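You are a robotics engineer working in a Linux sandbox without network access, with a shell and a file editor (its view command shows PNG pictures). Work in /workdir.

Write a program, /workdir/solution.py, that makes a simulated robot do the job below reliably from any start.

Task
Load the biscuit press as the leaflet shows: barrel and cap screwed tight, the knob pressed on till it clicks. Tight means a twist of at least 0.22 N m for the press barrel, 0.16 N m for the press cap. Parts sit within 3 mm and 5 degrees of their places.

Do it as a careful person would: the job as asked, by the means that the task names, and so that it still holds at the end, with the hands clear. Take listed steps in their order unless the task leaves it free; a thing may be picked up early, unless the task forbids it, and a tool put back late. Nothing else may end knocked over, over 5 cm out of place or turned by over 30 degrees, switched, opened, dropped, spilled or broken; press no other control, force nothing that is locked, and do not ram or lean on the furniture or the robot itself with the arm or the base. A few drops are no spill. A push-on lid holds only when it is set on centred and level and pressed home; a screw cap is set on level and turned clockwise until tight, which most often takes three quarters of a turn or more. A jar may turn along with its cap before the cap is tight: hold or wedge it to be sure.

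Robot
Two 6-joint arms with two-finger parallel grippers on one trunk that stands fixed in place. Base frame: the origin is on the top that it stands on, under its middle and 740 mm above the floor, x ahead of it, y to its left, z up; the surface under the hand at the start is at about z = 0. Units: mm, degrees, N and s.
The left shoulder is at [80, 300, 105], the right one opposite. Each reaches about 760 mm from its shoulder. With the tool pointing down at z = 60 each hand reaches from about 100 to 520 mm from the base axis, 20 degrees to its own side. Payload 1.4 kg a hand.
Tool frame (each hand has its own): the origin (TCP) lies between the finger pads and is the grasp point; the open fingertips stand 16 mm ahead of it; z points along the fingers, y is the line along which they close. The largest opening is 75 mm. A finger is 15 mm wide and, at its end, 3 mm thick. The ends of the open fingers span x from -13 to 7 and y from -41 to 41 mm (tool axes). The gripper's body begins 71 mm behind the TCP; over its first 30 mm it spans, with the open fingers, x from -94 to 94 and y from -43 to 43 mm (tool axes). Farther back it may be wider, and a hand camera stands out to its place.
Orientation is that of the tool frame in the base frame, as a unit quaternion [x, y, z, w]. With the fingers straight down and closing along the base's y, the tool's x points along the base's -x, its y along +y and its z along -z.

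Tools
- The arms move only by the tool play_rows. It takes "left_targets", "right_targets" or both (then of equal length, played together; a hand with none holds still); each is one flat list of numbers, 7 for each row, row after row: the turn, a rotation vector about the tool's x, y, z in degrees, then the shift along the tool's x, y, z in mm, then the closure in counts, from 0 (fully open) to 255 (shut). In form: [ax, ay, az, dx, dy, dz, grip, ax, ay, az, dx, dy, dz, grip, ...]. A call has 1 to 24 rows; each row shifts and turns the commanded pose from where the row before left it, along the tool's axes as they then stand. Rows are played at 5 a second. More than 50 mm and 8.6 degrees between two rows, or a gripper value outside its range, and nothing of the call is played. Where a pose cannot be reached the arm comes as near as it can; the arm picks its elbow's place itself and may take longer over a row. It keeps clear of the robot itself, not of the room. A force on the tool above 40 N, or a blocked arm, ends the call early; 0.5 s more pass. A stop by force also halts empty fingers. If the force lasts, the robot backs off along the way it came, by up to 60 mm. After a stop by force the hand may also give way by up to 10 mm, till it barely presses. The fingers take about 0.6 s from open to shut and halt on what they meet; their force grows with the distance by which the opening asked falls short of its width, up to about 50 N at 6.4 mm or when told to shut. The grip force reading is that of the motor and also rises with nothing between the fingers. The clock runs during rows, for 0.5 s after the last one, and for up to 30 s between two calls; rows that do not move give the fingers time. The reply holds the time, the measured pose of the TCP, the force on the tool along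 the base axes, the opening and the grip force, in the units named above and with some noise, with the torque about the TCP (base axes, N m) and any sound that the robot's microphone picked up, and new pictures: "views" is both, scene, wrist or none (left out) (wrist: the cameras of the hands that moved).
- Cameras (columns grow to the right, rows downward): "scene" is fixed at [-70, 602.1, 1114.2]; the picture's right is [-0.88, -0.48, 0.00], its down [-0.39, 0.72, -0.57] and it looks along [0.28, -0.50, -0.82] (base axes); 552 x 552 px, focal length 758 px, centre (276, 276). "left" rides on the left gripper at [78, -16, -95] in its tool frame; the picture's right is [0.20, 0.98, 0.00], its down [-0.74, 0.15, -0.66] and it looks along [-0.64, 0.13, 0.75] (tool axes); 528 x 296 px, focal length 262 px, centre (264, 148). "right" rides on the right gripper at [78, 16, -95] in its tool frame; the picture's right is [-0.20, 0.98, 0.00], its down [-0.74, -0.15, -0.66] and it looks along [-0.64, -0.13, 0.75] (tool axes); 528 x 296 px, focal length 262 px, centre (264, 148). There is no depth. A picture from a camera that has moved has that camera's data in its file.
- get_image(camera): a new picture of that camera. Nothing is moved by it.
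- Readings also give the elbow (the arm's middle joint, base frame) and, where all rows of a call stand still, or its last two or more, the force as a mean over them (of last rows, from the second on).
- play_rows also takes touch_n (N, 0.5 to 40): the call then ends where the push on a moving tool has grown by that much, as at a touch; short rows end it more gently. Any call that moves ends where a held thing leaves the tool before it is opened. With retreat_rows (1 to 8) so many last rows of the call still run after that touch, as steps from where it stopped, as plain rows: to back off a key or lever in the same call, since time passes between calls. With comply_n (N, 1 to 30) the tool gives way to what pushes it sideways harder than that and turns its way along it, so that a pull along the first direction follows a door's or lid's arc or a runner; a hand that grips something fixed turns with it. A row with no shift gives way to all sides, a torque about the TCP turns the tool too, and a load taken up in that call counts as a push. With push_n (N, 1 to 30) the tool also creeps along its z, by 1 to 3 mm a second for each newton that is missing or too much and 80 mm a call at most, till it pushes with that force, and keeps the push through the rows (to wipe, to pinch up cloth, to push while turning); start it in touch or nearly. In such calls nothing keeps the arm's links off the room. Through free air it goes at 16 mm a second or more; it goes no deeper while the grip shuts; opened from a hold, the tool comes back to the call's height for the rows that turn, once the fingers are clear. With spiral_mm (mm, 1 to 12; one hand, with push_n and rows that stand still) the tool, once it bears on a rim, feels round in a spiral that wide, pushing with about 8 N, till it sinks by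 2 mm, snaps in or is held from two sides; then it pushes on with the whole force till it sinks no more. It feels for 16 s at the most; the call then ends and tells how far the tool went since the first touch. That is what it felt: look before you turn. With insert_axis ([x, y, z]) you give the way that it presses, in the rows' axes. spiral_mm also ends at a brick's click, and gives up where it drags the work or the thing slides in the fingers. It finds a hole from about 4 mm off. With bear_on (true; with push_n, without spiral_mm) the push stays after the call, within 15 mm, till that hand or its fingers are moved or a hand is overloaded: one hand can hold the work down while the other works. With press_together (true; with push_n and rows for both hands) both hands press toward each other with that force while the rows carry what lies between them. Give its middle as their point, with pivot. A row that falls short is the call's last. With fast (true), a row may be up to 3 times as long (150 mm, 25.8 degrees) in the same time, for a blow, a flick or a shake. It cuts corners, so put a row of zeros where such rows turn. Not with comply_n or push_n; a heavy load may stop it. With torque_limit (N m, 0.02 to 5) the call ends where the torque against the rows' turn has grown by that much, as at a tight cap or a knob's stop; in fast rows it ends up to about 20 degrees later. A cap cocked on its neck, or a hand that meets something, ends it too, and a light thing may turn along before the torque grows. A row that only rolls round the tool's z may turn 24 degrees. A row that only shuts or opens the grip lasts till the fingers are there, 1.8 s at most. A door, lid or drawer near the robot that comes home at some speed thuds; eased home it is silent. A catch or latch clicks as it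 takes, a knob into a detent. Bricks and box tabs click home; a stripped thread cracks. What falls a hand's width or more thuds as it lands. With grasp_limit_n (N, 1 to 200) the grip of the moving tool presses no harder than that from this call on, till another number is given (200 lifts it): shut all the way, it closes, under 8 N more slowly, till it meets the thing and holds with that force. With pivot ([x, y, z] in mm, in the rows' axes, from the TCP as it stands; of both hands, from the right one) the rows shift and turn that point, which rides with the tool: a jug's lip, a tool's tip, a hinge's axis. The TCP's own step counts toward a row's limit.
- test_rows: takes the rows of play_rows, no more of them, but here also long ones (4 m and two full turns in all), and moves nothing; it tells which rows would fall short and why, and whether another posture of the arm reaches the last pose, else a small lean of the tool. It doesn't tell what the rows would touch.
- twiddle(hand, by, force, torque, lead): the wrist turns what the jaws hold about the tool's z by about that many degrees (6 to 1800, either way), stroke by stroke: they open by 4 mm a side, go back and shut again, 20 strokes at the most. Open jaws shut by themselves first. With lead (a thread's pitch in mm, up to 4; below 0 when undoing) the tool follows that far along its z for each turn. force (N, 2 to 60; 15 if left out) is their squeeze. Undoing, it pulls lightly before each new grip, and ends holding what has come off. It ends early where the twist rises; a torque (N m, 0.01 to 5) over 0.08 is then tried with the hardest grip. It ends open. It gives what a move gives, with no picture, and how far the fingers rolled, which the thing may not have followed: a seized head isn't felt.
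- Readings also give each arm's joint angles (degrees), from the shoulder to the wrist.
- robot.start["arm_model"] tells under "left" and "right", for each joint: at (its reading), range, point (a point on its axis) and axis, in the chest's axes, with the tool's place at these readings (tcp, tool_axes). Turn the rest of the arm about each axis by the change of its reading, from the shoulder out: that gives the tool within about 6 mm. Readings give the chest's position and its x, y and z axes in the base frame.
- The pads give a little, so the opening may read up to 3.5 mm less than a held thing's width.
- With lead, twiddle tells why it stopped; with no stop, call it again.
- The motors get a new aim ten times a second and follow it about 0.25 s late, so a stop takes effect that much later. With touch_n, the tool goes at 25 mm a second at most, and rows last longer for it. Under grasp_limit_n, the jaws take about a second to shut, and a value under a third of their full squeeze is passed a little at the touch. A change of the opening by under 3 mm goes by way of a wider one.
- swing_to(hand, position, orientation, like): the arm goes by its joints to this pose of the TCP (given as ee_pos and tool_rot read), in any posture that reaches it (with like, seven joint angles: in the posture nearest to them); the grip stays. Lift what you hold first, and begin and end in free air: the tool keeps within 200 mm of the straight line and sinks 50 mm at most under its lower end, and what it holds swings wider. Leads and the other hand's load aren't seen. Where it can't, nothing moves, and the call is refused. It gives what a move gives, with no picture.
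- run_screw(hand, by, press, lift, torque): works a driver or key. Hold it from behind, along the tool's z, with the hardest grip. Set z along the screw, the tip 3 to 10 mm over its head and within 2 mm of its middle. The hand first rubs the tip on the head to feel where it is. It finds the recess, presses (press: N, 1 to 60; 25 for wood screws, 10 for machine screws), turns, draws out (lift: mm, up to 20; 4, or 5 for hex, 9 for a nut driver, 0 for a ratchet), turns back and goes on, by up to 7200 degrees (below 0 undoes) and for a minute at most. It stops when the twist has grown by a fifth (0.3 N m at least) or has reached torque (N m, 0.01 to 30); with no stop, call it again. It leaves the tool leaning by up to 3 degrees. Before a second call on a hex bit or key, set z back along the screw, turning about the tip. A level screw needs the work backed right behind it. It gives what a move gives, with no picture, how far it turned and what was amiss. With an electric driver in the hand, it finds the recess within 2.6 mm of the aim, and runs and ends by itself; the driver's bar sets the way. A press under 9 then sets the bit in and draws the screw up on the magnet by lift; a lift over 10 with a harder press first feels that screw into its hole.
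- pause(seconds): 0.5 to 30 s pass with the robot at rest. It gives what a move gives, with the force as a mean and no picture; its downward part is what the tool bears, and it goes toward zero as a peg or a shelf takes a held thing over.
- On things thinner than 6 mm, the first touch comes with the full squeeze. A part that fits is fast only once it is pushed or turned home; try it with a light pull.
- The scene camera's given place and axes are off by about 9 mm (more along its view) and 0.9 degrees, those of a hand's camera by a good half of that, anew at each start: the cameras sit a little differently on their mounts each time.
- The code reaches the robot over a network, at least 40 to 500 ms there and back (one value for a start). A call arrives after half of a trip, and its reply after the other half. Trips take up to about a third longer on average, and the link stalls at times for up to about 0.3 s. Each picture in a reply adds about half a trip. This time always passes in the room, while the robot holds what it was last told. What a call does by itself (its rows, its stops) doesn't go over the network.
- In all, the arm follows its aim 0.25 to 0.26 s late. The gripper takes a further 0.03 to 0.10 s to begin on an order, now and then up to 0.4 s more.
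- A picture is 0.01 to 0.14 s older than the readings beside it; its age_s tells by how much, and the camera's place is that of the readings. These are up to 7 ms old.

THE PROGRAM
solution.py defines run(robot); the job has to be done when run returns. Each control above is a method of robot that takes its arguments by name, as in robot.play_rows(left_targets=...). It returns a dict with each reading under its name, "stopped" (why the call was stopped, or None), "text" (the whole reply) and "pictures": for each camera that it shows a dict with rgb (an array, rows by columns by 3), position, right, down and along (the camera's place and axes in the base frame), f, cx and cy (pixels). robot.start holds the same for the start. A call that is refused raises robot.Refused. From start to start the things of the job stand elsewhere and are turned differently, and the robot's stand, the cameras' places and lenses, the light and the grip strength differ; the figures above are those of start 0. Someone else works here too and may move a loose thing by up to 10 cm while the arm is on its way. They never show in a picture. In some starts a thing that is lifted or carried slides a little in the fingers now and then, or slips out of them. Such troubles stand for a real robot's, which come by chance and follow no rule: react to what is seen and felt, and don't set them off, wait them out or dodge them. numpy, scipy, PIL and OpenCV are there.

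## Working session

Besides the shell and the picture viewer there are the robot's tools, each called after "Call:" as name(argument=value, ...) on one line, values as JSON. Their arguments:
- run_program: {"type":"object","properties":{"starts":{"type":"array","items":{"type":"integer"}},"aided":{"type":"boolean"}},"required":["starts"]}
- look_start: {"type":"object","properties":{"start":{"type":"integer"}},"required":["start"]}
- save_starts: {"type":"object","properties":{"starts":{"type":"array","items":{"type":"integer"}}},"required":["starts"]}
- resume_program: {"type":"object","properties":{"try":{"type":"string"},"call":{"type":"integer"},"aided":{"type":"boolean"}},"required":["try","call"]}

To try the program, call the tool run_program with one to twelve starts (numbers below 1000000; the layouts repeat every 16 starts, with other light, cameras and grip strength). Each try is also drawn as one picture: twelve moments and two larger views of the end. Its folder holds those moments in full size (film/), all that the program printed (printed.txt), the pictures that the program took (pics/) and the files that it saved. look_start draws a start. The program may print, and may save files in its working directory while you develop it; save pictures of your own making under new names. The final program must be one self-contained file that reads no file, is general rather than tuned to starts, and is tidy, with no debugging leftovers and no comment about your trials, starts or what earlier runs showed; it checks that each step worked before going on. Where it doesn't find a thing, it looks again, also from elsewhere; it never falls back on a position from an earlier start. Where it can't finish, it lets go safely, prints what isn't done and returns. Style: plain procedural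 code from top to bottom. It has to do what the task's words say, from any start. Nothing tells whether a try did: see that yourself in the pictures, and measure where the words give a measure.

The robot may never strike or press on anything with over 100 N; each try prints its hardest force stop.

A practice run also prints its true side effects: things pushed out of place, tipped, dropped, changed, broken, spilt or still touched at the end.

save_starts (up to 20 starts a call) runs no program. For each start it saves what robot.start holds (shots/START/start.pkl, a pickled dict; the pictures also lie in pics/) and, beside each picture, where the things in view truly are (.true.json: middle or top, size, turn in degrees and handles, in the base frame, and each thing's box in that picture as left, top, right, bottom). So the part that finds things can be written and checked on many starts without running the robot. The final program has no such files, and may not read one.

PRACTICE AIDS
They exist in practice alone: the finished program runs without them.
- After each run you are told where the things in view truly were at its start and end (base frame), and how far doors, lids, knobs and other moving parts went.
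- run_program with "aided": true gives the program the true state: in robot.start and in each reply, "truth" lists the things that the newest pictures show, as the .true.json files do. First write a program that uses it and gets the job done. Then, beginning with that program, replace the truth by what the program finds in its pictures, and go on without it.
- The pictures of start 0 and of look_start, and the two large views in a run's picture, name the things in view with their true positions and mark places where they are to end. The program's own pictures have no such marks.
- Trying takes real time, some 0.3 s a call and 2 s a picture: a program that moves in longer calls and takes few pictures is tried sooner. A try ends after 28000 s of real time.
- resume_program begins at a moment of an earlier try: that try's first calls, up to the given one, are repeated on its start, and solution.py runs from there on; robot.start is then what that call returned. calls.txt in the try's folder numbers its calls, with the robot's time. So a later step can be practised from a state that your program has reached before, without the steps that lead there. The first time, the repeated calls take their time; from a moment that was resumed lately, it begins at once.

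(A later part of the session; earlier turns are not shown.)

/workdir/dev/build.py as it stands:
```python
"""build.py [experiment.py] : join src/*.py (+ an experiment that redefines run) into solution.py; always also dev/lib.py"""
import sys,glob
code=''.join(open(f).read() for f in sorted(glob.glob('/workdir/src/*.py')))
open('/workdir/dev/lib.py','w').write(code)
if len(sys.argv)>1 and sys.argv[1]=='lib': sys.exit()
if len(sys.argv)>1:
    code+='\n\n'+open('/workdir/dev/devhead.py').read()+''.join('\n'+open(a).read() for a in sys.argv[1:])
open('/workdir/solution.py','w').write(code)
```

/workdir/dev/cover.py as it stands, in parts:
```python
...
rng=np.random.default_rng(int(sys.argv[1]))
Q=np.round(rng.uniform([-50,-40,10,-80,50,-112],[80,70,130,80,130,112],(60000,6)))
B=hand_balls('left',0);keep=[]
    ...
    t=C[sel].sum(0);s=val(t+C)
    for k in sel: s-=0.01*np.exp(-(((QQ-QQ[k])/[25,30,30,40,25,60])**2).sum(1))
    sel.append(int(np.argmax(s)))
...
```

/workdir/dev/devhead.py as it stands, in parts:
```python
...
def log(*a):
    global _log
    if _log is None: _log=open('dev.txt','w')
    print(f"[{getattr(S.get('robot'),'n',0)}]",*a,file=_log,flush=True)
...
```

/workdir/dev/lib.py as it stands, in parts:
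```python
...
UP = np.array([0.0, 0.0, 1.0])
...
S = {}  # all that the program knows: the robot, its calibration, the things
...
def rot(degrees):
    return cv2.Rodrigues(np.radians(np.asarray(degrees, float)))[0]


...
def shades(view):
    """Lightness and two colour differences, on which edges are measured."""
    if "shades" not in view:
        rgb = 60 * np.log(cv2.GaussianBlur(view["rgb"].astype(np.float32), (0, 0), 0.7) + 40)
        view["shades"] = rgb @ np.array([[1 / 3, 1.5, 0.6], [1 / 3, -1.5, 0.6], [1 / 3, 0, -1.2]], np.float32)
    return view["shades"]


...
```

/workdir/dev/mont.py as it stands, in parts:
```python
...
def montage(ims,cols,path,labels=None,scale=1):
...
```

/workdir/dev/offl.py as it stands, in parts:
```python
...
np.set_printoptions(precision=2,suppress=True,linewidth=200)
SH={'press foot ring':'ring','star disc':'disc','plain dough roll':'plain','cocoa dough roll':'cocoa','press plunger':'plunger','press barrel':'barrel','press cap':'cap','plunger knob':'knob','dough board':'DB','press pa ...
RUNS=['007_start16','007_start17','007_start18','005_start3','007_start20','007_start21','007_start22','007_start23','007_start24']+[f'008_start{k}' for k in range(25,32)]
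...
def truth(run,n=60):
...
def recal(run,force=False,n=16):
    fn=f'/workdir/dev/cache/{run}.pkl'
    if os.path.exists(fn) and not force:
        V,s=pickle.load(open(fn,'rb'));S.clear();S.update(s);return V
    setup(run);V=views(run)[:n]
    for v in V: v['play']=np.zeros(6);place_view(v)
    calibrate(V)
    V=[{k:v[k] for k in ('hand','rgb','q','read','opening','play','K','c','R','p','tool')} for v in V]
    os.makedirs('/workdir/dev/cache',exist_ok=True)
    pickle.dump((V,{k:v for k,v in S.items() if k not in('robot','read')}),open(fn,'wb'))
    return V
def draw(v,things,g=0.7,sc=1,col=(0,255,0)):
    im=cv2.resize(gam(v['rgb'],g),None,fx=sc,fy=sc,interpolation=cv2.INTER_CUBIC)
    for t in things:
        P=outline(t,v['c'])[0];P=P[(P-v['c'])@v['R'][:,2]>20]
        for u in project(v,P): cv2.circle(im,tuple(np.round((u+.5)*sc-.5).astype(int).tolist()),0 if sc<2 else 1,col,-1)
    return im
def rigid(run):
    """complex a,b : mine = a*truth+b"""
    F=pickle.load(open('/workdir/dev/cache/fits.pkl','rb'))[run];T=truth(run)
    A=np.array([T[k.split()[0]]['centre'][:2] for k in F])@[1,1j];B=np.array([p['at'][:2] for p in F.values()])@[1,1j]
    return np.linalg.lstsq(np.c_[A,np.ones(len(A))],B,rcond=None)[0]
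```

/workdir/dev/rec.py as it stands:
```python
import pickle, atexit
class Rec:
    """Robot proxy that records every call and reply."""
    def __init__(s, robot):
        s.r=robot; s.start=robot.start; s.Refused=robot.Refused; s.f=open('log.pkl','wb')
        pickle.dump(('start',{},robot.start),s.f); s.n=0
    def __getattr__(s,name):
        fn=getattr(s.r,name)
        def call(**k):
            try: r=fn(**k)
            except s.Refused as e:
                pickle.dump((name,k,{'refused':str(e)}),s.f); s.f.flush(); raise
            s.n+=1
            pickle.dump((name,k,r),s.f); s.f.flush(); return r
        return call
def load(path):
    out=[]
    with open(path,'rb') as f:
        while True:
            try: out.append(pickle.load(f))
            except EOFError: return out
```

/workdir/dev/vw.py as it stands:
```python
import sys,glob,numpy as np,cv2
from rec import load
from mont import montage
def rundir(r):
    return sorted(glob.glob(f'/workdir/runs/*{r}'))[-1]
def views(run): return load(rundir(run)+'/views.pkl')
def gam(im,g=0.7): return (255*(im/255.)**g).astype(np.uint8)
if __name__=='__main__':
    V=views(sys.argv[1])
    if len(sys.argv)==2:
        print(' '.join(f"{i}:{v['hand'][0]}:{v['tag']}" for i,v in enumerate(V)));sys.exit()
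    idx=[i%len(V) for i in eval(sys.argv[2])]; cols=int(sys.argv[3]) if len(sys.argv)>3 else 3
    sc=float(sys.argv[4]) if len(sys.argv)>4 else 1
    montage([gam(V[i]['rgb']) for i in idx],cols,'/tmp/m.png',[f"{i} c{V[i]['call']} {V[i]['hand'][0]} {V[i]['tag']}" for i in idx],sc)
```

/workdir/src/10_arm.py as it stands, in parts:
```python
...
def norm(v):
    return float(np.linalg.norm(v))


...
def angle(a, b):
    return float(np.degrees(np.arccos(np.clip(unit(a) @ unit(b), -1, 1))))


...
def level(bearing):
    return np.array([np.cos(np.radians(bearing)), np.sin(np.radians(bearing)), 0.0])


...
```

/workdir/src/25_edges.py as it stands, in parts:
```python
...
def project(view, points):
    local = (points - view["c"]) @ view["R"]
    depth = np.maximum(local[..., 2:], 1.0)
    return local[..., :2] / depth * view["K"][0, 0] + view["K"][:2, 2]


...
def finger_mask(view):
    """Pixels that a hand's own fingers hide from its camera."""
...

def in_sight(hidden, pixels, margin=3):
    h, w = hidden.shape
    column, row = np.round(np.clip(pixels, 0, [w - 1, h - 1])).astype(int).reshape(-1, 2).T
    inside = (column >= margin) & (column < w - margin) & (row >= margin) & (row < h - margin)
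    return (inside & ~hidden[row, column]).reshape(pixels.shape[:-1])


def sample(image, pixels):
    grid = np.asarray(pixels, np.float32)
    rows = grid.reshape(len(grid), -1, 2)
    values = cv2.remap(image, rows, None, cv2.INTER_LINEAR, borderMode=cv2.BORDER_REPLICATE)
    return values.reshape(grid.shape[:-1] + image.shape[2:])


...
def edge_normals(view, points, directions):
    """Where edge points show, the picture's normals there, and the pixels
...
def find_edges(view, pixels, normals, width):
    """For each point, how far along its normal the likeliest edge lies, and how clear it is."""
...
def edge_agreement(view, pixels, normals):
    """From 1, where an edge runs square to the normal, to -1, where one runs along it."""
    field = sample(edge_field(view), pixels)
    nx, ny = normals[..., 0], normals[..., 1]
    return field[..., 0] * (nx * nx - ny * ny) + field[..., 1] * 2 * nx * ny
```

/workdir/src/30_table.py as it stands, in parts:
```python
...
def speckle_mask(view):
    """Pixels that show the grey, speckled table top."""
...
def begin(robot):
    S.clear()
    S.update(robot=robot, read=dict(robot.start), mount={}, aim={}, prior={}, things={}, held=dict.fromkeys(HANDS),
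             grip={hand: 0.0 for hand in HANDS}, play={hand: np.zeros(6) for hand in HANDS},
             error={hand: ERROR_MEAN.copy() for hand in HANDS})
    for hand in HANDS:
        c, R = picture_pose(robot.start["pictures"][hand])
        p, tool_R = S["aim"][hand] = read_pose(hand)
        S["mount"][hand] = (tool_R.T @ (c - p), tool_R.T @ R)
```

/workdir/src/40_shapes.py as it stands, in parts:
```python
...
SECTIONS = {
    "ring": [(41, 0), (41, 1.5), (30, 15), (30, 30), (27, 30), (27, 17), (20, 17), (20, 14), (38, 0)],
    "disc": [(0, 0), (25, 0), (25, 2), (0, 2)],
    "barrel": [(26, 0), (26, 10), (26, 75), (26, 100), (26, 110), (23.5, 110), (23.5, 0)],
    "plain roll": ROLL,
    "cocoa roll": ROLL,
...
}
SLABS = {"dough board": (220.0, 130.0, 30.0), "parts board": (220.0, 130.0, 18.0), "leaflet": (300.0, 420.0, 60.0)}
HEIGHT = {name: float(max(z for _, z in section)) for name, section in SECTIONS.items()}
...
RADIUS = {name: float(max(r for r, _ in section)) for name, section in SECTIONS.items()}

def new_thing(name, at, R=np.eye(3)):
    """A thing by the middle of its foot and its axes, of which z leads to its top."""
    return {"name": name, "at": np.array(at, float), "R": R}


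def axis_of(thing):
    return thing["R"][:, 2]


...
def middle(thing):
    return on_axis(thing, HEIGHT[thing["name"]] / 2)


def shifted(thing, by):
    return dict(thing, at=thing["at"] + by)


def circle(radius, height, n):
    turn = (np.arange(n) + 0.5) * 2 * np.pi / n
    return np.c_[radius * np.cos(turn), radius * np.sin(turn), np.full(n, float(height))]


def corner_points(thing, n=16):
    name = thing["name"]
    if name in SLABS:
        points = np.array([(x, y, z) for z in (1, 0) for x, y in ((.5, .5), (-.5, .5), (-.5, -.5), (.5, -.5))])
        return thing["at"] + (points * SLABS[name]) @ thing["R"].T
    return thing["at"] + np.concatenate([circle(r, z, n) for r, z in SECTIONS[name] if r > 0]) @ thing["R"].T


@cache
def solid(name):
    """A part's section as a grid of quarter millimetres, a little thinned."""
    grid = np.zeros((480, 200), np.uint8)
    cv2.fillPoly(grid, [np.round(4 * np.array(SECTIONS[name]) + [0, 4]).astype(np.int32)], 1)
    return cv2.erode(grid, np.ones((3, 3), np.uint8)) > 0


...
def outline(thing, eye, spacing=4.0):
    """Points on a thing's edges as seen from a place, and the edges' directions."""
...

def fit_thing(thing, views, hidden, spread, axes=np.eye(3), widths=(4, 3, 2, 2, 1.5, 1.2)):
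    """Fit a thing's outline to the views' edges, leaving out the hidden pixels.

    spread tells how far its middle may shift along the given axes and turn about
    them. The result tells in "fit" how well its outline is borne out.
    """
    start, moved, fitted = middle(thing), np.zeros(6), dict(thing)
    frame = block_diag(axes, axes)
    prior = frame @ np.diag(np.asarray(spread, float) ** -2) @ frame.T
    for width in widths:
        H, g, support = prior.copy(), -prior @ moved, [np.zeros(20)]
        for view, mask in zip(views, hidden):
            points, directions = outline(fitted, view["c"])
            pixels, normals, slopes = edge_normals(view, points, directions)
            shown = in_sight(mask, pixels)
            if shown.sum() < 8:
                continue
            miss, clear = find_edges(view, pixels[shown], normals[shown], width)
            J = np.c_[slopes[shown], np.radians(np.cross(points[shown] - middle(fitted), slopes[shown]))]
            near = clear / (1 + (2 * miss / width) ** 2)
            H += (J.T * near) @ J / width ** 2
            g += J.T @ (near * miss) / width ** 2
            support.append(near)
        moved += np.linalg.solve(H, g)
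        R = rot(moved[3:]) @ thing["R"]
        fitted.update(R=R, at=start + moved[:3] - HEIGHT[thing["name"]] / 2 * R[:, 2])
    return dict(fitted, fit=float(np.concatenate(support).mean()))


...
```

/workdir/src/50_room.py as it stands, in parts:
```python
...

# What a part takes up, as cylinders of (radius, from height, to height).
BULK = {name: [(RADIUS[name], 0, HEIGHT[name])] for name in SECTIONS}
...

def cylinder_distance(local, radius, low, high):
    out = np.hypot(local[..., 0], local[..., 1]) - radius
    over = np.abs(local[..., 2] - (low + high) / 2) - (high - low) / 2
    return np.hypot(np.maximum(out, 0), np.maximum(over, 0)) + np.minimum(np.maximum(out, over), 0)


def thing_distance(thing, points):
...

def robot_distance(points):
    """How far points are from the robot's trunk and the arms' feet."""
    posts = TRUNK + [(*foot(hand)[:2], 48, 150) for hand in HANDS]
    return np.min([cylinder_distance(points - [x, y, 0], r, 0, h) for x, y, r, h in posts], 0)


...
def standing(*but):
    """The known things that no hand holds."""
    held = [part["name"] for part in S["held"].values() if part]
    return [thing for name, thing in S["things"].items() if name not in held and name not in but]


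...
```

```bash
cd /workdir/dev; sed -i 's/Q=np.round(rng.uniform(\[-50,-40,10,-80,50,-112\],\[80,70,130,80,130,112\],(60000,6)))/Q=np.round(rng.uniform([-45,-45,60,55,50,40],[90,30,135,82,130,112],(90000,6)));Q[::2,5]*=-1/; s/s-=0.01\*/s-=0.025*/' cover.py; time python3 cover.py 1 8
```

```text
14923
3937
0.8358078709545851
[  -2.  -27.  114.   81.  117. -111.] [255. 419. 217.] [242. 445. 337.] [ 0.11 -0.23 -0.97]
[  40.  -12.  104.   77.  128. -106.] [345. 238. 241.] [334. 252. 364.] [ 0.07 -0.13 -0.99]
[  75.  -25.  113.   80.  124. -101.] [236. 142. 231.] [241. 170. 351.] [-0.06 -0.24 -0.97]
[ 25. -18. 103.  76.  92.  58.] [259. 173. 201.] [175. 126. 280.] [ 0.68  0.39 -0.62]
[-33. -21. 110.  79.  72.  59.] [269. 332. 195.] [251. 270. 301.] [ 0.14  0.52 -0.84]
[ 27. -24. 119.  57.  54. 102.] [228.  66. 227.] [202.  76. 347.] [ 0.21 -0.06 -0.97]
[ -9. -31. 119.  72.  55. 105.] [279. 203. 229.] [272. 198. 352.] [ 0.04  0.06 -1.  ]
[-13.   2.  90.  82.  61. 111.] [391. 257. 223.] [423. 252. 343.] [-0.28  0.06 -0.96]
12233322223222322222222222222222322232222333221
33333322333343332333322222333323334333322333333
33333443333344434334222222243343444333334433333
34444554443223333323334443332333332234445544443
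23244454333223333342333333324333332233345444232
12222233223333323344333433344332333332233222221
22123344433332233223432223432233223333444332122
12343344433432333223344544332233323433444334321
22233444443333332333444344433323333334444433222
22222334432233443333334343333334433223443322222
22222       22333322233333222333322       22222
22222       22222222122222122222222       22222
real	0m14.133s
user	0m12.323s
sys	0m1.944s
```

```bash
cd /workdir; python3 - <<'E'
s=open('/workdir/src/40_shapes.py').read()
a=s.index('def fit_thing(')
r=open('/workdir/src/50_room.py').read()
# distances move to the shapes
b0=r.index('# What a part takes up');b1=r.index('TRUNK =')
bulk=r[b0:b1];r=r[:b0]+r[b1:]
b0=r.index('def cylinder_distance(');b1=r.index('def robot_distance(')
dist=r[b0:b1];r=r[:b0]+r[b1:]
open('/workdir/src/50_room.py','w').write(r)
s=s[:a]+'''def in_the_way(thing, view, others):
    """Those of the others that come near the line from the camera to a thing."""
    line = middle(thing) + np.linspace(0, 1, 30)[:, None] * (view["c"] - middle(thing))
    size = max(HEIGHT[thing["name"]] / 2, RADIUS.get(thing["name"], 150))
    return [other for other in others + view.get("held", [])
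            if other["name"] != thing["name"] and thing_distance(other, line).min() < size]


def seen_edges(thing, view, others, spacing):
    points, directions = outline(thing, view["c"], spacing)
    shown = (points - view["c"]) @ view["R"][:, 2] > 20
    way = (view["c"] - points) / np.linalg.norm(view["c"] - points, axis=1, keepdims=True)
    for other in others:
        shown &= thing_distance(other, points[:, None] + way[:, None] * np.arange(5, 150, 6)[:, None]).min(1) > 0
    return points[shown], directions[shown]


def fit_thing(thing, views, others, spread, axes=np.eye(3), widths=(4, 3, 2, 2, 1.5, 1.2)):
    """Fit a thing's outline to the views' edges, but for what the others hide.

    spread tells how far its middle may shift along the given axes and turn about
    them. The result tells in "fit" how well its outline is borne out.
    """
    start, moved, fitted = middle(thing), np.zeros(6), dict(thing)
    frame = block_diag(axes, axes)
    prior = frame @ np.diag(np.asarray(spread, float) ** -2) @ frame.T
    hiding = [in_the_way(thing, view, others) for view in views]
    for width in widths:
        H, g, support = prior.copy(), -prior @ moved, [np.zeros(20)]
        for view, hiders in zip(views, hiding):
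            points, directions = seen_edges(fitted, view, hiders, 4.0)
            pixels, normals, slopes = edge_normals(view, points, directions)
            shown = in_sight(view, pixels)
            if shown.sum() < 8:
                continue
            miss, clear = find_edges(view, pixels[shown], normals[shown], width)
            J = np.c_[slopes[shown], np.radians(np.cross(points[shown] - middle(fitted), slopes[shown]))]
            near = clear / (1 + (2 * miss / width) ** 2)
            H += (J.T * near) @ J / width ** 2
            g += J.T @ (near * miss) / width ** 2
            support.append(near)
        moved += np.linalg.solve(H, g)
        R = rot(moved[3:]) @ thing["R"]
        fitted.update(R=R, at=start + moved[:3] - HEIGHT[thing["name"]] / 2 * R[:, 2])
    return dict(fitted, fit=float(np.concatenate(support).mean()))


def search_thing(thing, views, others, shifts):
    """The thing shifted, by one of the given shifts, to where its outline agrees best with the views."""
    total, count = np.zeros(len(shifts)), np.zeros(len(shifts))
    for view in views:
        points, directions = seen_edges(thing, view, in_the_way(thing, view, others), 8.0)
        if len(points):
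            pixels = project(view, points + shifts[:, None])
            shown = in_sight(view, pixels)
            total += (edge_agreement(view, pixels, edge_normals(view, points, directions)[1]) * shown).sum(1)
            count += shown.sum(1)
    agreement = total / (count + 20)
    return dict(shifted(thing, shifts[np.argmax(agreement)]), fit=float(agreement.max()))


def level_shifts(reach, step):
    x, y = np.mgrid[-reach:reach + 0.1:step, -reach:reach + 0.1:step].reshape(2, -1)
    return np.c_[x, y, 0 * x][np.hypot(x, y) <= reach + 0.1]
'''
s=s.replace('\n\ndef new_thing(',bulk.replace('# What','\n# What',0)+'\n\ndef new_thing(')
s=s.replace('@cache\ndef solid',dist+'@cache\ndef solid')
open('/workdir/src/40_shapes.py','w').write(s)
s=open('/workdir/src/25_edges.py').read()
s=s.replace('''def in_sight(hidden, pixels, margin=3):
    h, w = hidden.shape''','''def in_sight(view, pixels, margin=3):
    hidden = finger_mask(view)
    h, w = hidden.shape''')
open('/workdir/src/25_edges.py','w').write(s)
E
cat > src/55_find.py <<'E'


# ------------------------------------------------------ finding the things

# Colours against the table's grey, as ranges of hue (degrees), strength and lightness.
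COLOURS = {
    "red": ((-15, 10), (0.3, 9), (-9, 9)),
    "brown": ((12, 48), (0.2, 9), (-9, 0.5)),
    "wood": ((50, 95), (0.15, 9), (-9, 9)),
    "cream": ((71, 95), (0.15, 0.65), (0, 9)),
    "gold": ((66, 92), (0.62, 9), (-9, 9)),
    "pale": ((-180, 180), (0, 0.15), (0.35, 9)),
}
COLOUR_OF = {"disc": "gold", "cap": "red", "knob": "red", "cocoa roll": "brown", "plain roll": "cream",
             "ring": "pale", "barrel": "pale", "plunger": "pale"}
# The tilts, in degrees from upright, at which each part can come to rest.
RESTS = {"disc": (0,), "cap": (0, 25, 90, 180), "knob": (0, 60, 90, 180), "cocoa roll": (0, 90),
         "plain roll": (0, 90), "ring": (0, 180), "barrel": (0, 90), "plunger": (0, 99)}
CELL = 4.0
PLAN = np.moveaxis(np.mgrid[0:640:CELL, -600:460:CELL], 0, -1)  # the places (x, y) of a plan's cells


def tints(view):
    """Each pixel's hue, colour strength and lightness, against the table's grey."""
    if "tints" not in view:
        logs = np.log(cv2.GaussianBlur(view["rgb"].astype(np.float32), (0, 0), 1.2) + 10)
        table = speckle_mask(view)[1] > 0
        if table.sum() > 3000:
            S["grey"][view["hand"]] = np.median(logs[table], 0)
        logs -= S["grey"].get(view["hand"], np.log(80.0))
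        warm, yellow = logs[:, :, 0] - logs[:, :, 1], logs[:, :, 1] - logs[:, :, 2]
        view["tints"] = np.degrees(np.arctan2(yellow, warm)), np.hypot(warm, yellow), logs.mean(2)
    return view["tints"]


def colour_mask(view, colour):
    within = [(low <= value) & (value <= high) for value, (low, high) in zip(tints(view), COLOURS[colour])]
    return np.all(within, 0).astype(np.float32)


def colour_plan(views, colour, heights):
    """For each cell of the plan, the share of the views that see a colour there at the given height."""
    points = np.dstack([PLAN, heights + 0 * PLAN[:, :, 0]])
    total, weight = 0.0, 0.15
    for view in views:
        pixels = project(view, points)
        near = np.clip((620 - np.linalg.norm(points - view["c"], axis=2)) / 250, 0, 1) * in_sight(view, pixels)
        total, weight = total + near * sample(colour_mask(view, colour), pixels), weight + near
    return (total / weight).astype(np.float32)


def ground(places):
    """The height of the table or board under these places."""
    heights = np.zeros(np.shape(places)[:-1])
    for name in ("parts board", "dough board"):
        if name in S["things"]:
            points = np.concatenate([np.asarray(places)[..., :2], heights[..., None] * 0 + 10], -1)
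            heights = np.where(thing_distance(S["things"][name], points) < 0, HEIGHT[name], heights)
    return heights


def best_rectangle(plan, size, yaws, far_side=True):
    """The place and yaw at which a rectangle of this size stands out most from its border."""
    x, y = np.mgrid[-60:61, -60:61] * CELL
    best = (-1.0, None, None)
    for yaw in yaws:
        c, s, _ = level(yaw)
        along, beside = x * c + y * s, y * c - x * s
        out = np.maximum(np.abs(along) - size[0] / 2, np.abs(beside) - size[1] / 2)
        border = (out > 0) & (out < 20) & (far_side | (along < 0))
        score = cv2.filter2D(plan, -1, (out <= 0) / (out <= 0).sum() - border / border.sum(),
                             borderType=cv2.BORDER_CONSTANT)
        _, top, _, (j, i) = cv2.minMaxLoc(score)
        if top > best[0]:
            best = (top, PLAN[i, j], yaw)
    return best[1:]


def find_boards(views):
    plan, names = colour_plan(views, "wood", 24.0), ["dough board", "parts board"]
    for _ in range(2):
        place, yaw = best_rectangle(plan, SLABS[names[0]], range(-90, 90, 5))
        boards = [search_thing(new_thing(name, [*place, 0], rot([0, 0, yaw + turn])), views, [], level_shifts(12, 3))
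                  for name in names for turn in (-3, 0, 3)]
        board = fit_thing(max(boards, key=lambda t: t["fit"]), views, [], [10, 10, 0.01, 0.01, 0.01, 4])
        if board["fit"] > 0.25:
            S["things"][board["name"]] = board
            names.remove(board["name"])
            plan[thing_distance(board, np.dstack([PLAN, 0 * plan])) < 12] = 0


def find_leaflet(views):
    length, width, thickness = SLABS["leaflet"]
    place, yaw = best_rectangle(colour_plan(views, "pale", 0.0), (40, width), range(-20, 21, 2), far_side=False)
    R = rot([0, 0, yaw]) @ rot([0, -60, 0])
    leaflet = new_thing("leaflet", np.r_[place, 0] - 20 * level(yaw) + R @ [length / 2, 0, -thickness], R)
    leaflet = search_thing(leaflet, views, [], level_shifts(24, 3))
    leaflet = fit_thing(leaflet, views, [], [10, 10, 0.01, 0.01, 0.01, 3])
    if leaflet["fit"] > 0.25:
        S["things"]["leaflet"] = leaflet


def resting(name, place, tilt=0.0, heading=0.0):
    """A part with its middle over a place, tilted and let down onto the table or board."""
    part = new_thing(name, np.zeros(3), rot([0, 0, heading]) @ rot([0, tilt, 0]))
    part = shifted(part, np.r_[place[:2], 0] - middle(part))
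    points = corner_points(part)
    under = ground(points) if 0 < tilt < 45 else ground(middle(part))
    return shifted(part, UP * (under - points[:, 2]).max())


def stances(name, place):
    step = 15 if HEIGHT[name] > 50 else 30
    return [resting(name, place, tilt, heading) for tilt in RESTS[name]
            for heading in (range(0, 360, step) if tilt % 180 else [0])]


def views_of(place, views, most=5):
    shown = [v for v in views if in_sight(v, project(v, place), 8) and norm(v["c"] - place) < 520]
    return sorted(shown, key=lambda v: norm(v["c"] - place))[:most]


def likely_places(name, views, most):
    """Places where the views show a part's colour and no known thing stands."""
    heights = ground(PLAN) + min(HEIGHT[name] / 2, 6 if name == "plunger" else 22)
    plan = cv2.GaussianBlur(colour_plan(views, COLOUR_OF[name], heights), (0, 0), RADIUS[name] / 2 / CELL)
    points = np.dstack([PLAN, heights])
    plan[robot_distance(points) < 10] = 0
    for other in standing(name, "dough board", "parts board"):
        plan[thing_distance(other, points) < 8] = 0
    if "leaflet" in S["things"]:
        leaflet = S["things"]["leaflet"]
        local = (points - leaflet["at"]) @ leaflet["R"]
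        plan[(local[:, :, 2] < HEIGHT["leaflet"]) & (np.abs(local[:, :, 1]) < 300)] = 0
    peaks = np.argwhere((plan == cv2.dilate(plan, np.ones((9, 9), np.uint8))) & (plan > 0.12))
    return [points[i, j] for i, j in sorted(peaks, key=lambda ij: -plan[tuple(ij)])[:most]]


def fit_near(name, place, views):
    """The pose of a part near a place that the views bear out best."""
    views, others = views_of(place, views), standing(name)
    reach = 30 if COLOUR_OF[name] == "pale" else 15
    parts = [search_thing(part, views, others, level_shifts(reach, 3)) for part in stances(name, place)]
    parts = sorted(parts, key=lambda part: -part["fit"])[:4]
    parts = [fit_thing(part, views, others, [8, 8, 1.5] + [1.5 if abs(axis_of(part)[2]) > 0.99 else 10] * 3)
             for part in parts]
    return max(parts, key=lambda part: part["fit"])
E
sed -i 's/things={}, held/things={}, grey={}, held/' src/30_table.py
cd dev; python3 build.py lib; sed -i "s/V,s=pickle.load(open(fn,'rb'));S.clear();S.update(s);return V/V,s=pickle.load(open(fn,'rb'));S.clear();S.update(s);S.update(things={},grey={},held=dict.fromkeys(HANDS));return V/" offl.py
cat > t5.py <<'E'
from offl import *
import sys
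for run in RUNS[int(sys.argv[1])::2]:
    V=recal(run);T=truth(run);a,b=rigid(run);t0=time.time()
    def err(t,k):
        c=np.array(T[k]['centre'][:2])@[1,1j]*a+b;return abs(middle(t)[:2]@[1,1j]-c)
    find_boards(V);find_leaflet(V);o=[]
    for n,k in (('dough board','DB'),('parts board','PB'),('leaflet','L')):
        t=S['things'].get(n);o.append(f"{k}:{err(t,k):.0f}/{t['fit']:.2f}" if t else k+':none')
    for n in COLOUR_OF:
        k=n.split()[0]
        C=sorted([fit_near(n,p,V) for p in likely_places(n,V,6 if COLOUR_OF[n]=='pale' else 3)],key=lambda t:-t['fit'])
        if not C: o.append(k+':none');continue
        t=C[0];S['things'][n]=t;e=err(t,k) if k in T else -1
        wrong=[c['fit'] for c in C if norm(middle(c)-middle(t))>15]
        o.append(f"{k[:4]}{'!!' if e>3 else ''}:{e:.0f},{angle(axis_of(t),UP):.0f}/{T[k]['tilt'] if k in T else ''} {t['fit']:.2f}>{max(wrong+[0]):.2f}".replace('0.','.'))
    print(run[4:],' '.join(o),f'{time.time()-t0:.0f}s',flush=True)
E
export OMP_NUM_THREADS=1 OPENBLAS_NUM_THREADS=1; (python3 t5.py 0 >/tmp/a.txt 2>&1 &  python3 t5.py 1 >/tmp/b.txt 2>&1; wait); cat /tmp/a.txt /tmp/b.txt
```

```text
start16 DB:none PB:368/0.59 L:5/0.66 disc!!:5,2/0 .33>.00 cap:0,28/29 .40>.21 knob:1,1/0 .35>.28 coco:0,2/0 .49>.21 plai:1,1/0 .51>.13 ring!!:224,1/0 .15>.14 barr!!:298,90/0 .22>.21 plun!!:561,101/0 .19>.19 14s
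start18 DB:386/0.26 PB:389/0.75 L:7/0.68 disc!!:5,1/0 .27>.00 cap:0,2/0 .54>.27 knob:0,1/0 .49>.28 coco:0,1/0 .48>.00 plai:1,92/90 .62>.22 ring!!:304,178/0 .23>.15 barr!!:251,90/0 .22>.19 plun:0,1/0 .46>.18 13s
start20 DB:none PB:1/0.46 L:6/0.59 disc!!:10,0/0 .12>.00 cap:0,2/0 .39>.21 knob:1,1/0 .34>.28 coco:1,4/0 .43>.18 plai:1,93/90 .39>.13 ring!!:199,1/0 .17>.17 barr:0,0/0 .26>.22 plun:1,0/0 .35>.25 19s
start22 DB:none PB:345/0.70 L:6/0.70 disc!!:4,1/0 .24>.00 cap:0,2/0 .51>.00 knob:1,179/180 .42>.29 coco:1,1/0 .51>.00 plai:0,0/0 .63>.24 ring!!:248,2/0 .22>.19 barr!!:289,88/0 .21>.21 plun:1,1/0 .46>.28 17s
start24 DB:none PB:1/0.64 L:6/0.62 disc!!:17,0/0 .19>.00 cap:1,28/28 .50>.24 knob:1,59/61 .51>.24 coco:0,2/0 .47>.00 plai!!:10,95/0 .23>.16 ring!!:256,179/0 .21>.20 barr:1,91/90 .33>.26 plun!!:136,101/0 .43>.38 19s
start26 DB:none PB:401/0.70 L:6/0.66 disc!!:8,1/0 .39>.00 cap!!:6,14/0 .31>.22 knob:0,2/0 .46>.24 coco:1,1/0 .49>.20 plai:1,2/0 .65>.07 ring!!:200,179/0 .20>.17 barr:1,91/90 .35>.25 plun!!:205,103/0 .36>.22 14s
start28 DB:none PB:377/0.55 L:5/0.57 disc:3,0/0 .30>.00 cap:0,21/20 .54>.19 knob:1,1/0 .33>.23 coco!!:9,80/0 .27>.00 plai:1,87/90 .44>.00 ring!!:131,179/0 .19>.19 barr!!:307,89/0 .25>.22 plun:1,1/0 .38>.24 12s
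start30 DB:none PB:376/0.72 L:7/0.66 disc!!:5,2/0 .29>.00 cap:0,24/26 .43>.26 knob:1,179/180 .36>.23 coco:1,0/0 .47>.20 plai:0,2/0 .60>.00 ring!!:336,1/0 .22>.17 barr!!:276,88/0 .22>.21 plun:0,1/0 .40>.28 16s
start17 DB:none PB:1/0.64 L:5/0.58 disc!!:31,1/0 .15>.00 cap:0,1/0 .53>.25 knob:1,1/0 .34>.30 coco:0,2/0 .54>.00 plai:0,1/0 .55>.00 ring!!:266,1/0 .24>.21 barr!!:172,92/0 .24>.22 plun!!:298,101/0 .27>.25 18s
start3 DB:348/0.27 PB:344/0.61 L:6/0.56 disc!!:4,0/0 .23>.00 cap:0,1/0 .59>.19 knob:2,40/0 .27>.23 coco:1,1/0 .42>.00 plai:0,1/0 .52>.16 ring!!:170,179/0 .15>.10 barr:0,1/0 .26>.22 plun:0,1/0 .34>.27 14s
start21 DB:none PB:438/0.58 L:6/0.66 disc!!:4,2/0 .27>.00 cap:1,29/28 .50>.16 knob!!:115,86/0 .31>.27 coco:0,90/90 .42>.26 plai:0,1/0 .55>.27 ring!!:189,2/0 .23>.21 barr!!:444,96/0 .23>.21 plun!!:548,94/0 .31>.27 17s
start23 DB:none PB:340/0.70 L:5/0.57 disc:2,2/0 .36>.00 cap:0,1/0 .50>.18 knob!!:16,48/0 .28>.25 coco:0,1/0 .57>.24 plai:1,93/90 .51>.20 ring!!:211,2/0 .17>.14 barr:1,90/90 .34>.26 plun!!:245,101/0 .42>.30 16s
start25 DB:none PB:412/0.56 L:5/0.67 disc!!:4,1/0 .33>.00 cap:1,23/22 .51>.27 knob!!:377,46/58 .34>.32 coco!!:10,81/0 .29>.23 plai:1,2/0 .62>.12 ring!!:247,1/0 .20>.19 barr!!:305,88/0 .26>.21 plun:0,0/0 .39>.29 17s
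start27 DB:none PB:354/0.44 L:6/0.63 disc!!:4,1/0 .32>.00 cap:0,0/0 .50>.20 knob:0,2/0 .35>.29 coco:0,1/0 .45>.00 plai:1,2/0 .41>.14 ring!!:119,180/0 .14>.14 barr!!:178,90/0 .22>.20 plun!!:365,99/0 .21>.21 14s
start29 DB:none PB:368/0.59 L:5/0.63 disc!!:4,1/0 .39>.00 cap:1,0/0 .48>.17 knob:0,1/0 .51>.26 coco:0,1/0 .43>.17 plai:0,0/0 .54>.17 ring!!:103,179/0 .21>.17 barr!!:327,90/0 .24>.20 plun:0,1/0 .33>.24 14s
start31 DB:none PB:381/0.66 L:8/0.61 disc!!:5,2/0 .24>.00 cap:2,1/0 .52>.33 knob:2,180/180 .41>.23 coco:1,2/0 .47>.00 plai!!:5,1/0 .63>.22 ring!!:234,178/0 .18>.17 barr!!:142,92/0 .22>.18 plun!!:166,97/0 .24>.24 15s
```

```bash
cd /workdir/dev; cat > t6.py <<'E'
from offl import *
run='007_start22';V=recal(run);T=truth(run);a,b=rigid(run)
B=[]
for n,k in (('dough board','DB'),('parts board','PB')):
    c=np.array(T[k]['centre'][:2])@[1,1j]*a+b;B.append(new_thing(n,[c.real,c.imag,0],rot([0,0,T[k]['yaw']+90+np.degrees(np.angle(a))])));S['things'][n]=B[-1]
    print(fit_thing(B[-1],V,[],[10,10,10,1,1,4]))
ims=[draw(V[i],B,sc=1.4) for i in (4,7)]
for c,z in (('wood',24.),('pale',ground(PLAN)+15)):
    p=colour_plan(V,c,z)[::-1,::-1];ims.append(cv2.resize(np.dstack([p*255]*3).astype(np.uint8),None,fx=2.6,fy=2.6,interpolation=cv2.INTER_NEAREST))
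montage(ims,2,'/tmp/m.png')
E
python3 t6.py
```

```text
{'name': 'dough board', 'at': array([288.31, 216.43,  -2.54]), 'R': array([[ 1.  , -0.02, -0.03],
       [ 0.02,  1.  ,  0.  ],
       [ 0.03, -0.  ,  1.  ]]), 'fit': 0.22919279475805923}
{'name': 'parts board', 'at': array([ 304.98, -129.5 ,   -0.23]), 'R': array([[ 1.  , -0.04, -0.  ],
       [ 0.04,  1.  ,  0.  ],
       [ 0.  , -0.  ,  1.  ]]), 'fit': 0.734736718390998}
```

View /tmp/m.png

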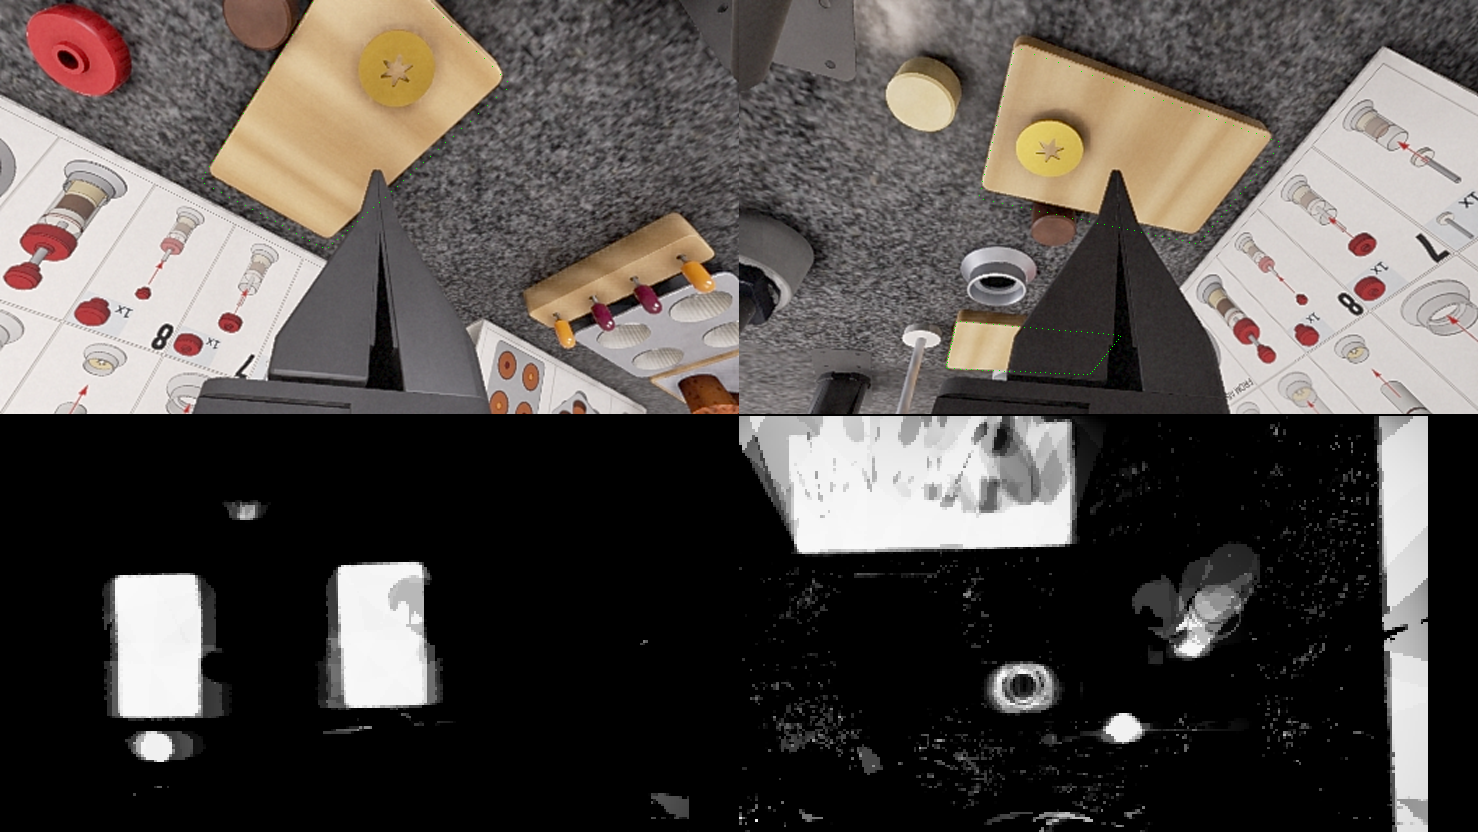

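```bash
cd /workdir
python3 - <<'E'
s=open('/workdir/src/40_shapes.py').read()
s=s.replace('''SLABS = {"dough board": (220.0, 130.0, 30.0), "parts board": (220.0, 130.0, 18.0), "leaflet": (300.0, 420.0, 60.0)}''','''BOARDS = ("first board", "second board")
SLABS = {BOARDS[0]: (220.0, 130.0, 18.0), BOARDS[1]: (220.0, 130.0, 18.0), "leaflet": (300.0, 420.0, 60.0)}''')
open('/workdir/src/40_shapes.py','w').write(s)
s=open('/workdir/src/55_find.py').read()
s=s.replace('for name in ("parts board", "dough board"):','for name in BOARDS:')
a=s.index('def find_boards(');b=s.index('def find_leaflet(')
s=s[:a]+'''def find_boards(views):
    plan = colour_plan(views, "wood", HEIGHT[BOARDS[0]])
    for name in BOARDS:
        place, yaw = best_rectangle(plan, SLABS[name], range(-90, 90, 5))
        boards = [search_thing(new_thing(name, [*place, 0], rot([0, 0, yaw + turn])), views, [], level_shifts(12, 3))
                  for turn in (-3, 0, 3)]
        board = fit_thing(max(boards, key=lambda t: t["fit"]), views, [], [10, 10, 0.01, 0.01, 0.01, 4])
        if board["fit"] > 0.25:
            S["things"][name] = board
            plan[thing_distance(board, np.dstack([PLAN, 0 * plan])) < 12] = 0


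'''+s[b:]
s=s.replace('''    return [resting(name, place, tilt, heading) for tilt in RESTS[name]
            for heading in (range(0, 360, step) if tilt % 180 else [0])]
''','''    parts = [resting(name, place, tilt, heading) for tilt in RESTS[name]
             for heading in (range(0, 360, step) if tilt % 180 else [0])]
    return parts + [shifted(parts[0], STAND_HEIGHT * UP)] * (name == "disc")
''')
s=s.replace('CELL = 4.0\n','STAND_HEIGHT = 12.0  # of the disc\'s stand on its board\nCELL = 4.0\n')
s=s.replace('''    plan = cv2.GaussianBlur(colour_plan(views, COLOUR_OF[name], heights), (0, 0), RADIUS[name] / 2 / CELL)
''','''    plan = colour_plan(views, COLOUR_OF[name], heights)
    wide = cv2.morphologyEx((cv2.blur(plan, (5, 5)) > 0.5).astype(np.uint8), cv2.MORPH_OPEN, np.ones((31, 13), np.uint8))
    plan = cv2.GaussianBlur(plan * (1 - cv2.dilate(wide, np.ones((7, 7), np.uint8))), (0, 0), RADIUS[name] / 2 / CELL)
''').replace('standing(name, "dough board", "parts board")','standing(name, *BOARDS)')
open('/workdir/src/55_find.py','w').write(s)
E
cd dev; python3 build.py lib; cat > prof.py <<'E'
from offl import *
def heat(items,name,sc=4):
    Rr=np.arange(0.5,RADIUS[name]+5,0.5);Z=np.arange(-4,HEIGHT[name]+5,0.5)
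    tot=np.zeros((len(Z),len(Rr)));cnt=tot+1e-3
    for p,v in items:
        n=40;u=circle(1,0,n);tan=(u[:,[1,0,2]]*[-1,1,0])@p['R'].T
        loc=Rr[None,:,None,None]*u[None,None]+Z[:,None,None,None]*UP
        P=p['at']+loc@p['R'].T;uv=project(v,P);al=project(v,P+0.1*tan)-uv;nr=al[...,::-1]*[-1,1]/np.linalg.norm(al,axis=-1,keepdims=True)
        sh=shades(v);f=lambda q:sample(sh,q.reshape(len(Z),-1,2)).reshape(len(Z),len(Rr),n,3)
        g=np.linalg.norm(f(uv+.5*nr)-f(uv-.5*nr),axis=-1);g2=np.linalg.norm(f(uv+.5*nr[...,::-1]*[1,-1])-f(uv-.5*nr[...,::-1]*[1,-1]),axis=-1)
        ok=in_sight(v,uv);w=(300/norm(v['c']-middle(p)))**3
        tot+=w*(np.log(2+g)*ok-np.log(2+g2)*ok).sum(-1);cnt+=w*ok.sum(-1)
    m=tot/cnt;m=m-0.7*cv2.GaussianBlur(m,(0,0),6);m=np.clip(m/m.max(),0,1)
    im=cv2.applyColorMap((m[::-1]*255).astype(np.uint8),cv2.COLORMAP_TURBO)[:,:,::-1]
    im=cv2.resize(np.ascontiguousarray(im),None,fx=sc,fy=sc,interpolation=cv2.INTER_CUBIC)
    xy=lambda r,z:(int(((r-.5)*2+.5)*sc),int(((Z[-1]-z)*2+.5)*sc))
    cv2.polylines(im,[np.array([xy(*c) for c in SECTIONS[name]])],True,(255,255,255),1)
    pk=np.argwhere((m==cv2.dilate(m,np.ones((5,5))))&(m>0.25))
    print(name,len(items),[(float(Rr[j]),float(Z[i]),round(float(m[i,j]),2)) for i,j in sorted(pk,key=lambda ij:-m[tuple(ij)])[:10]])
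    return im
if __name__=='__main__':
    I={}
    for run in RUNS:
        V=recal(run);T=truth(run);a,b=rigid(run)
        for n in SECTIONS:
            t=T.get(n.split()[0])
            if not t or t['tilt']: continue
            c=np.array(t['centre'][:2])@[1,1j]*a+b;p=new_thing(n,[c.real,c.imag,t['foot_top_z'][0]])
            vs=[v for v in views_of(middle(p),V) if norm(v['c']-middle(p))<380]
            p=fit_thing(p,vs,[],[2,2,.01,.01,.01,.01],widths=(2,1.5,1.2))
            I.setdefault(n,[]).extend((p,v) for v in vs)
    ims=[heat(I[n],n,2 if HEIGHT[n]>50 else 5) for n in SECTIONS]
    montage(ims,4,'/tmp/m.png',list(SECTIONS))
E
time python3 prof.py
```

```text
ring 46 [(30.5, 29.5, 1.0), (19.0, 16.5, 0.97), (29.0, 32.5, 0.74), (41.0, 2.0, 0.69), (29.0, 26.5, 0.53), (29.5, 12.5, 0.48), (31.0, 16.0, 0.39), (25.0, 6.0, 0.37), (21.5, 22.5, 0.32), (35.0, 24.0, 0.32)]
disc 64 [(25.0, 1.5, 1.0), (4.5, 1.0, 0.33)]
barrel 42 [(26.0, 109.5, 1.0), (26.0, 0.0, 0.8), (26.0, 98.0, 0.76), (26.0, 80.5, 0.7), (26.0, 76.0, 0.67), (26.0, 12.0, 0.64), (25.0, 78.0, 0.59), (27.5, 4.5, 0.56), (27.0, 78.0, 0.53), (21.5, 4.5, 0.3)]
plain roll 38 [(21.5, 28.5, 1.0), (21.5, 2.5, 0.43)]
cocoa roll 33 [(21.0, 27.5, 1.0), (19.0, 30.0, 0.72), (20.5, 1.5, 0.45)]
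plunger 49 [(22.5, 12.0, 1.0), (6.0, 103.0, 0.98), (4.0, 105.0, 0.63), (22.5, 1.0, 0.48), (6.0, 12.0, 0.34)]
cap 28 [(6.0, 24.0, 1.0), (28.5, 20.5, 0.66), (11.0, 19.0, 0.48), (10.0, 24.0, 0.48), (30.0, 1.5, 0.41)]
knob 37 [(19.0, 21.5, 1.0), (14.5, 26.5, 0.57), (18.5, 10.0, 0.52)]
real	0m31.812s
user	0m31.528s
sys	0m1.908s
```

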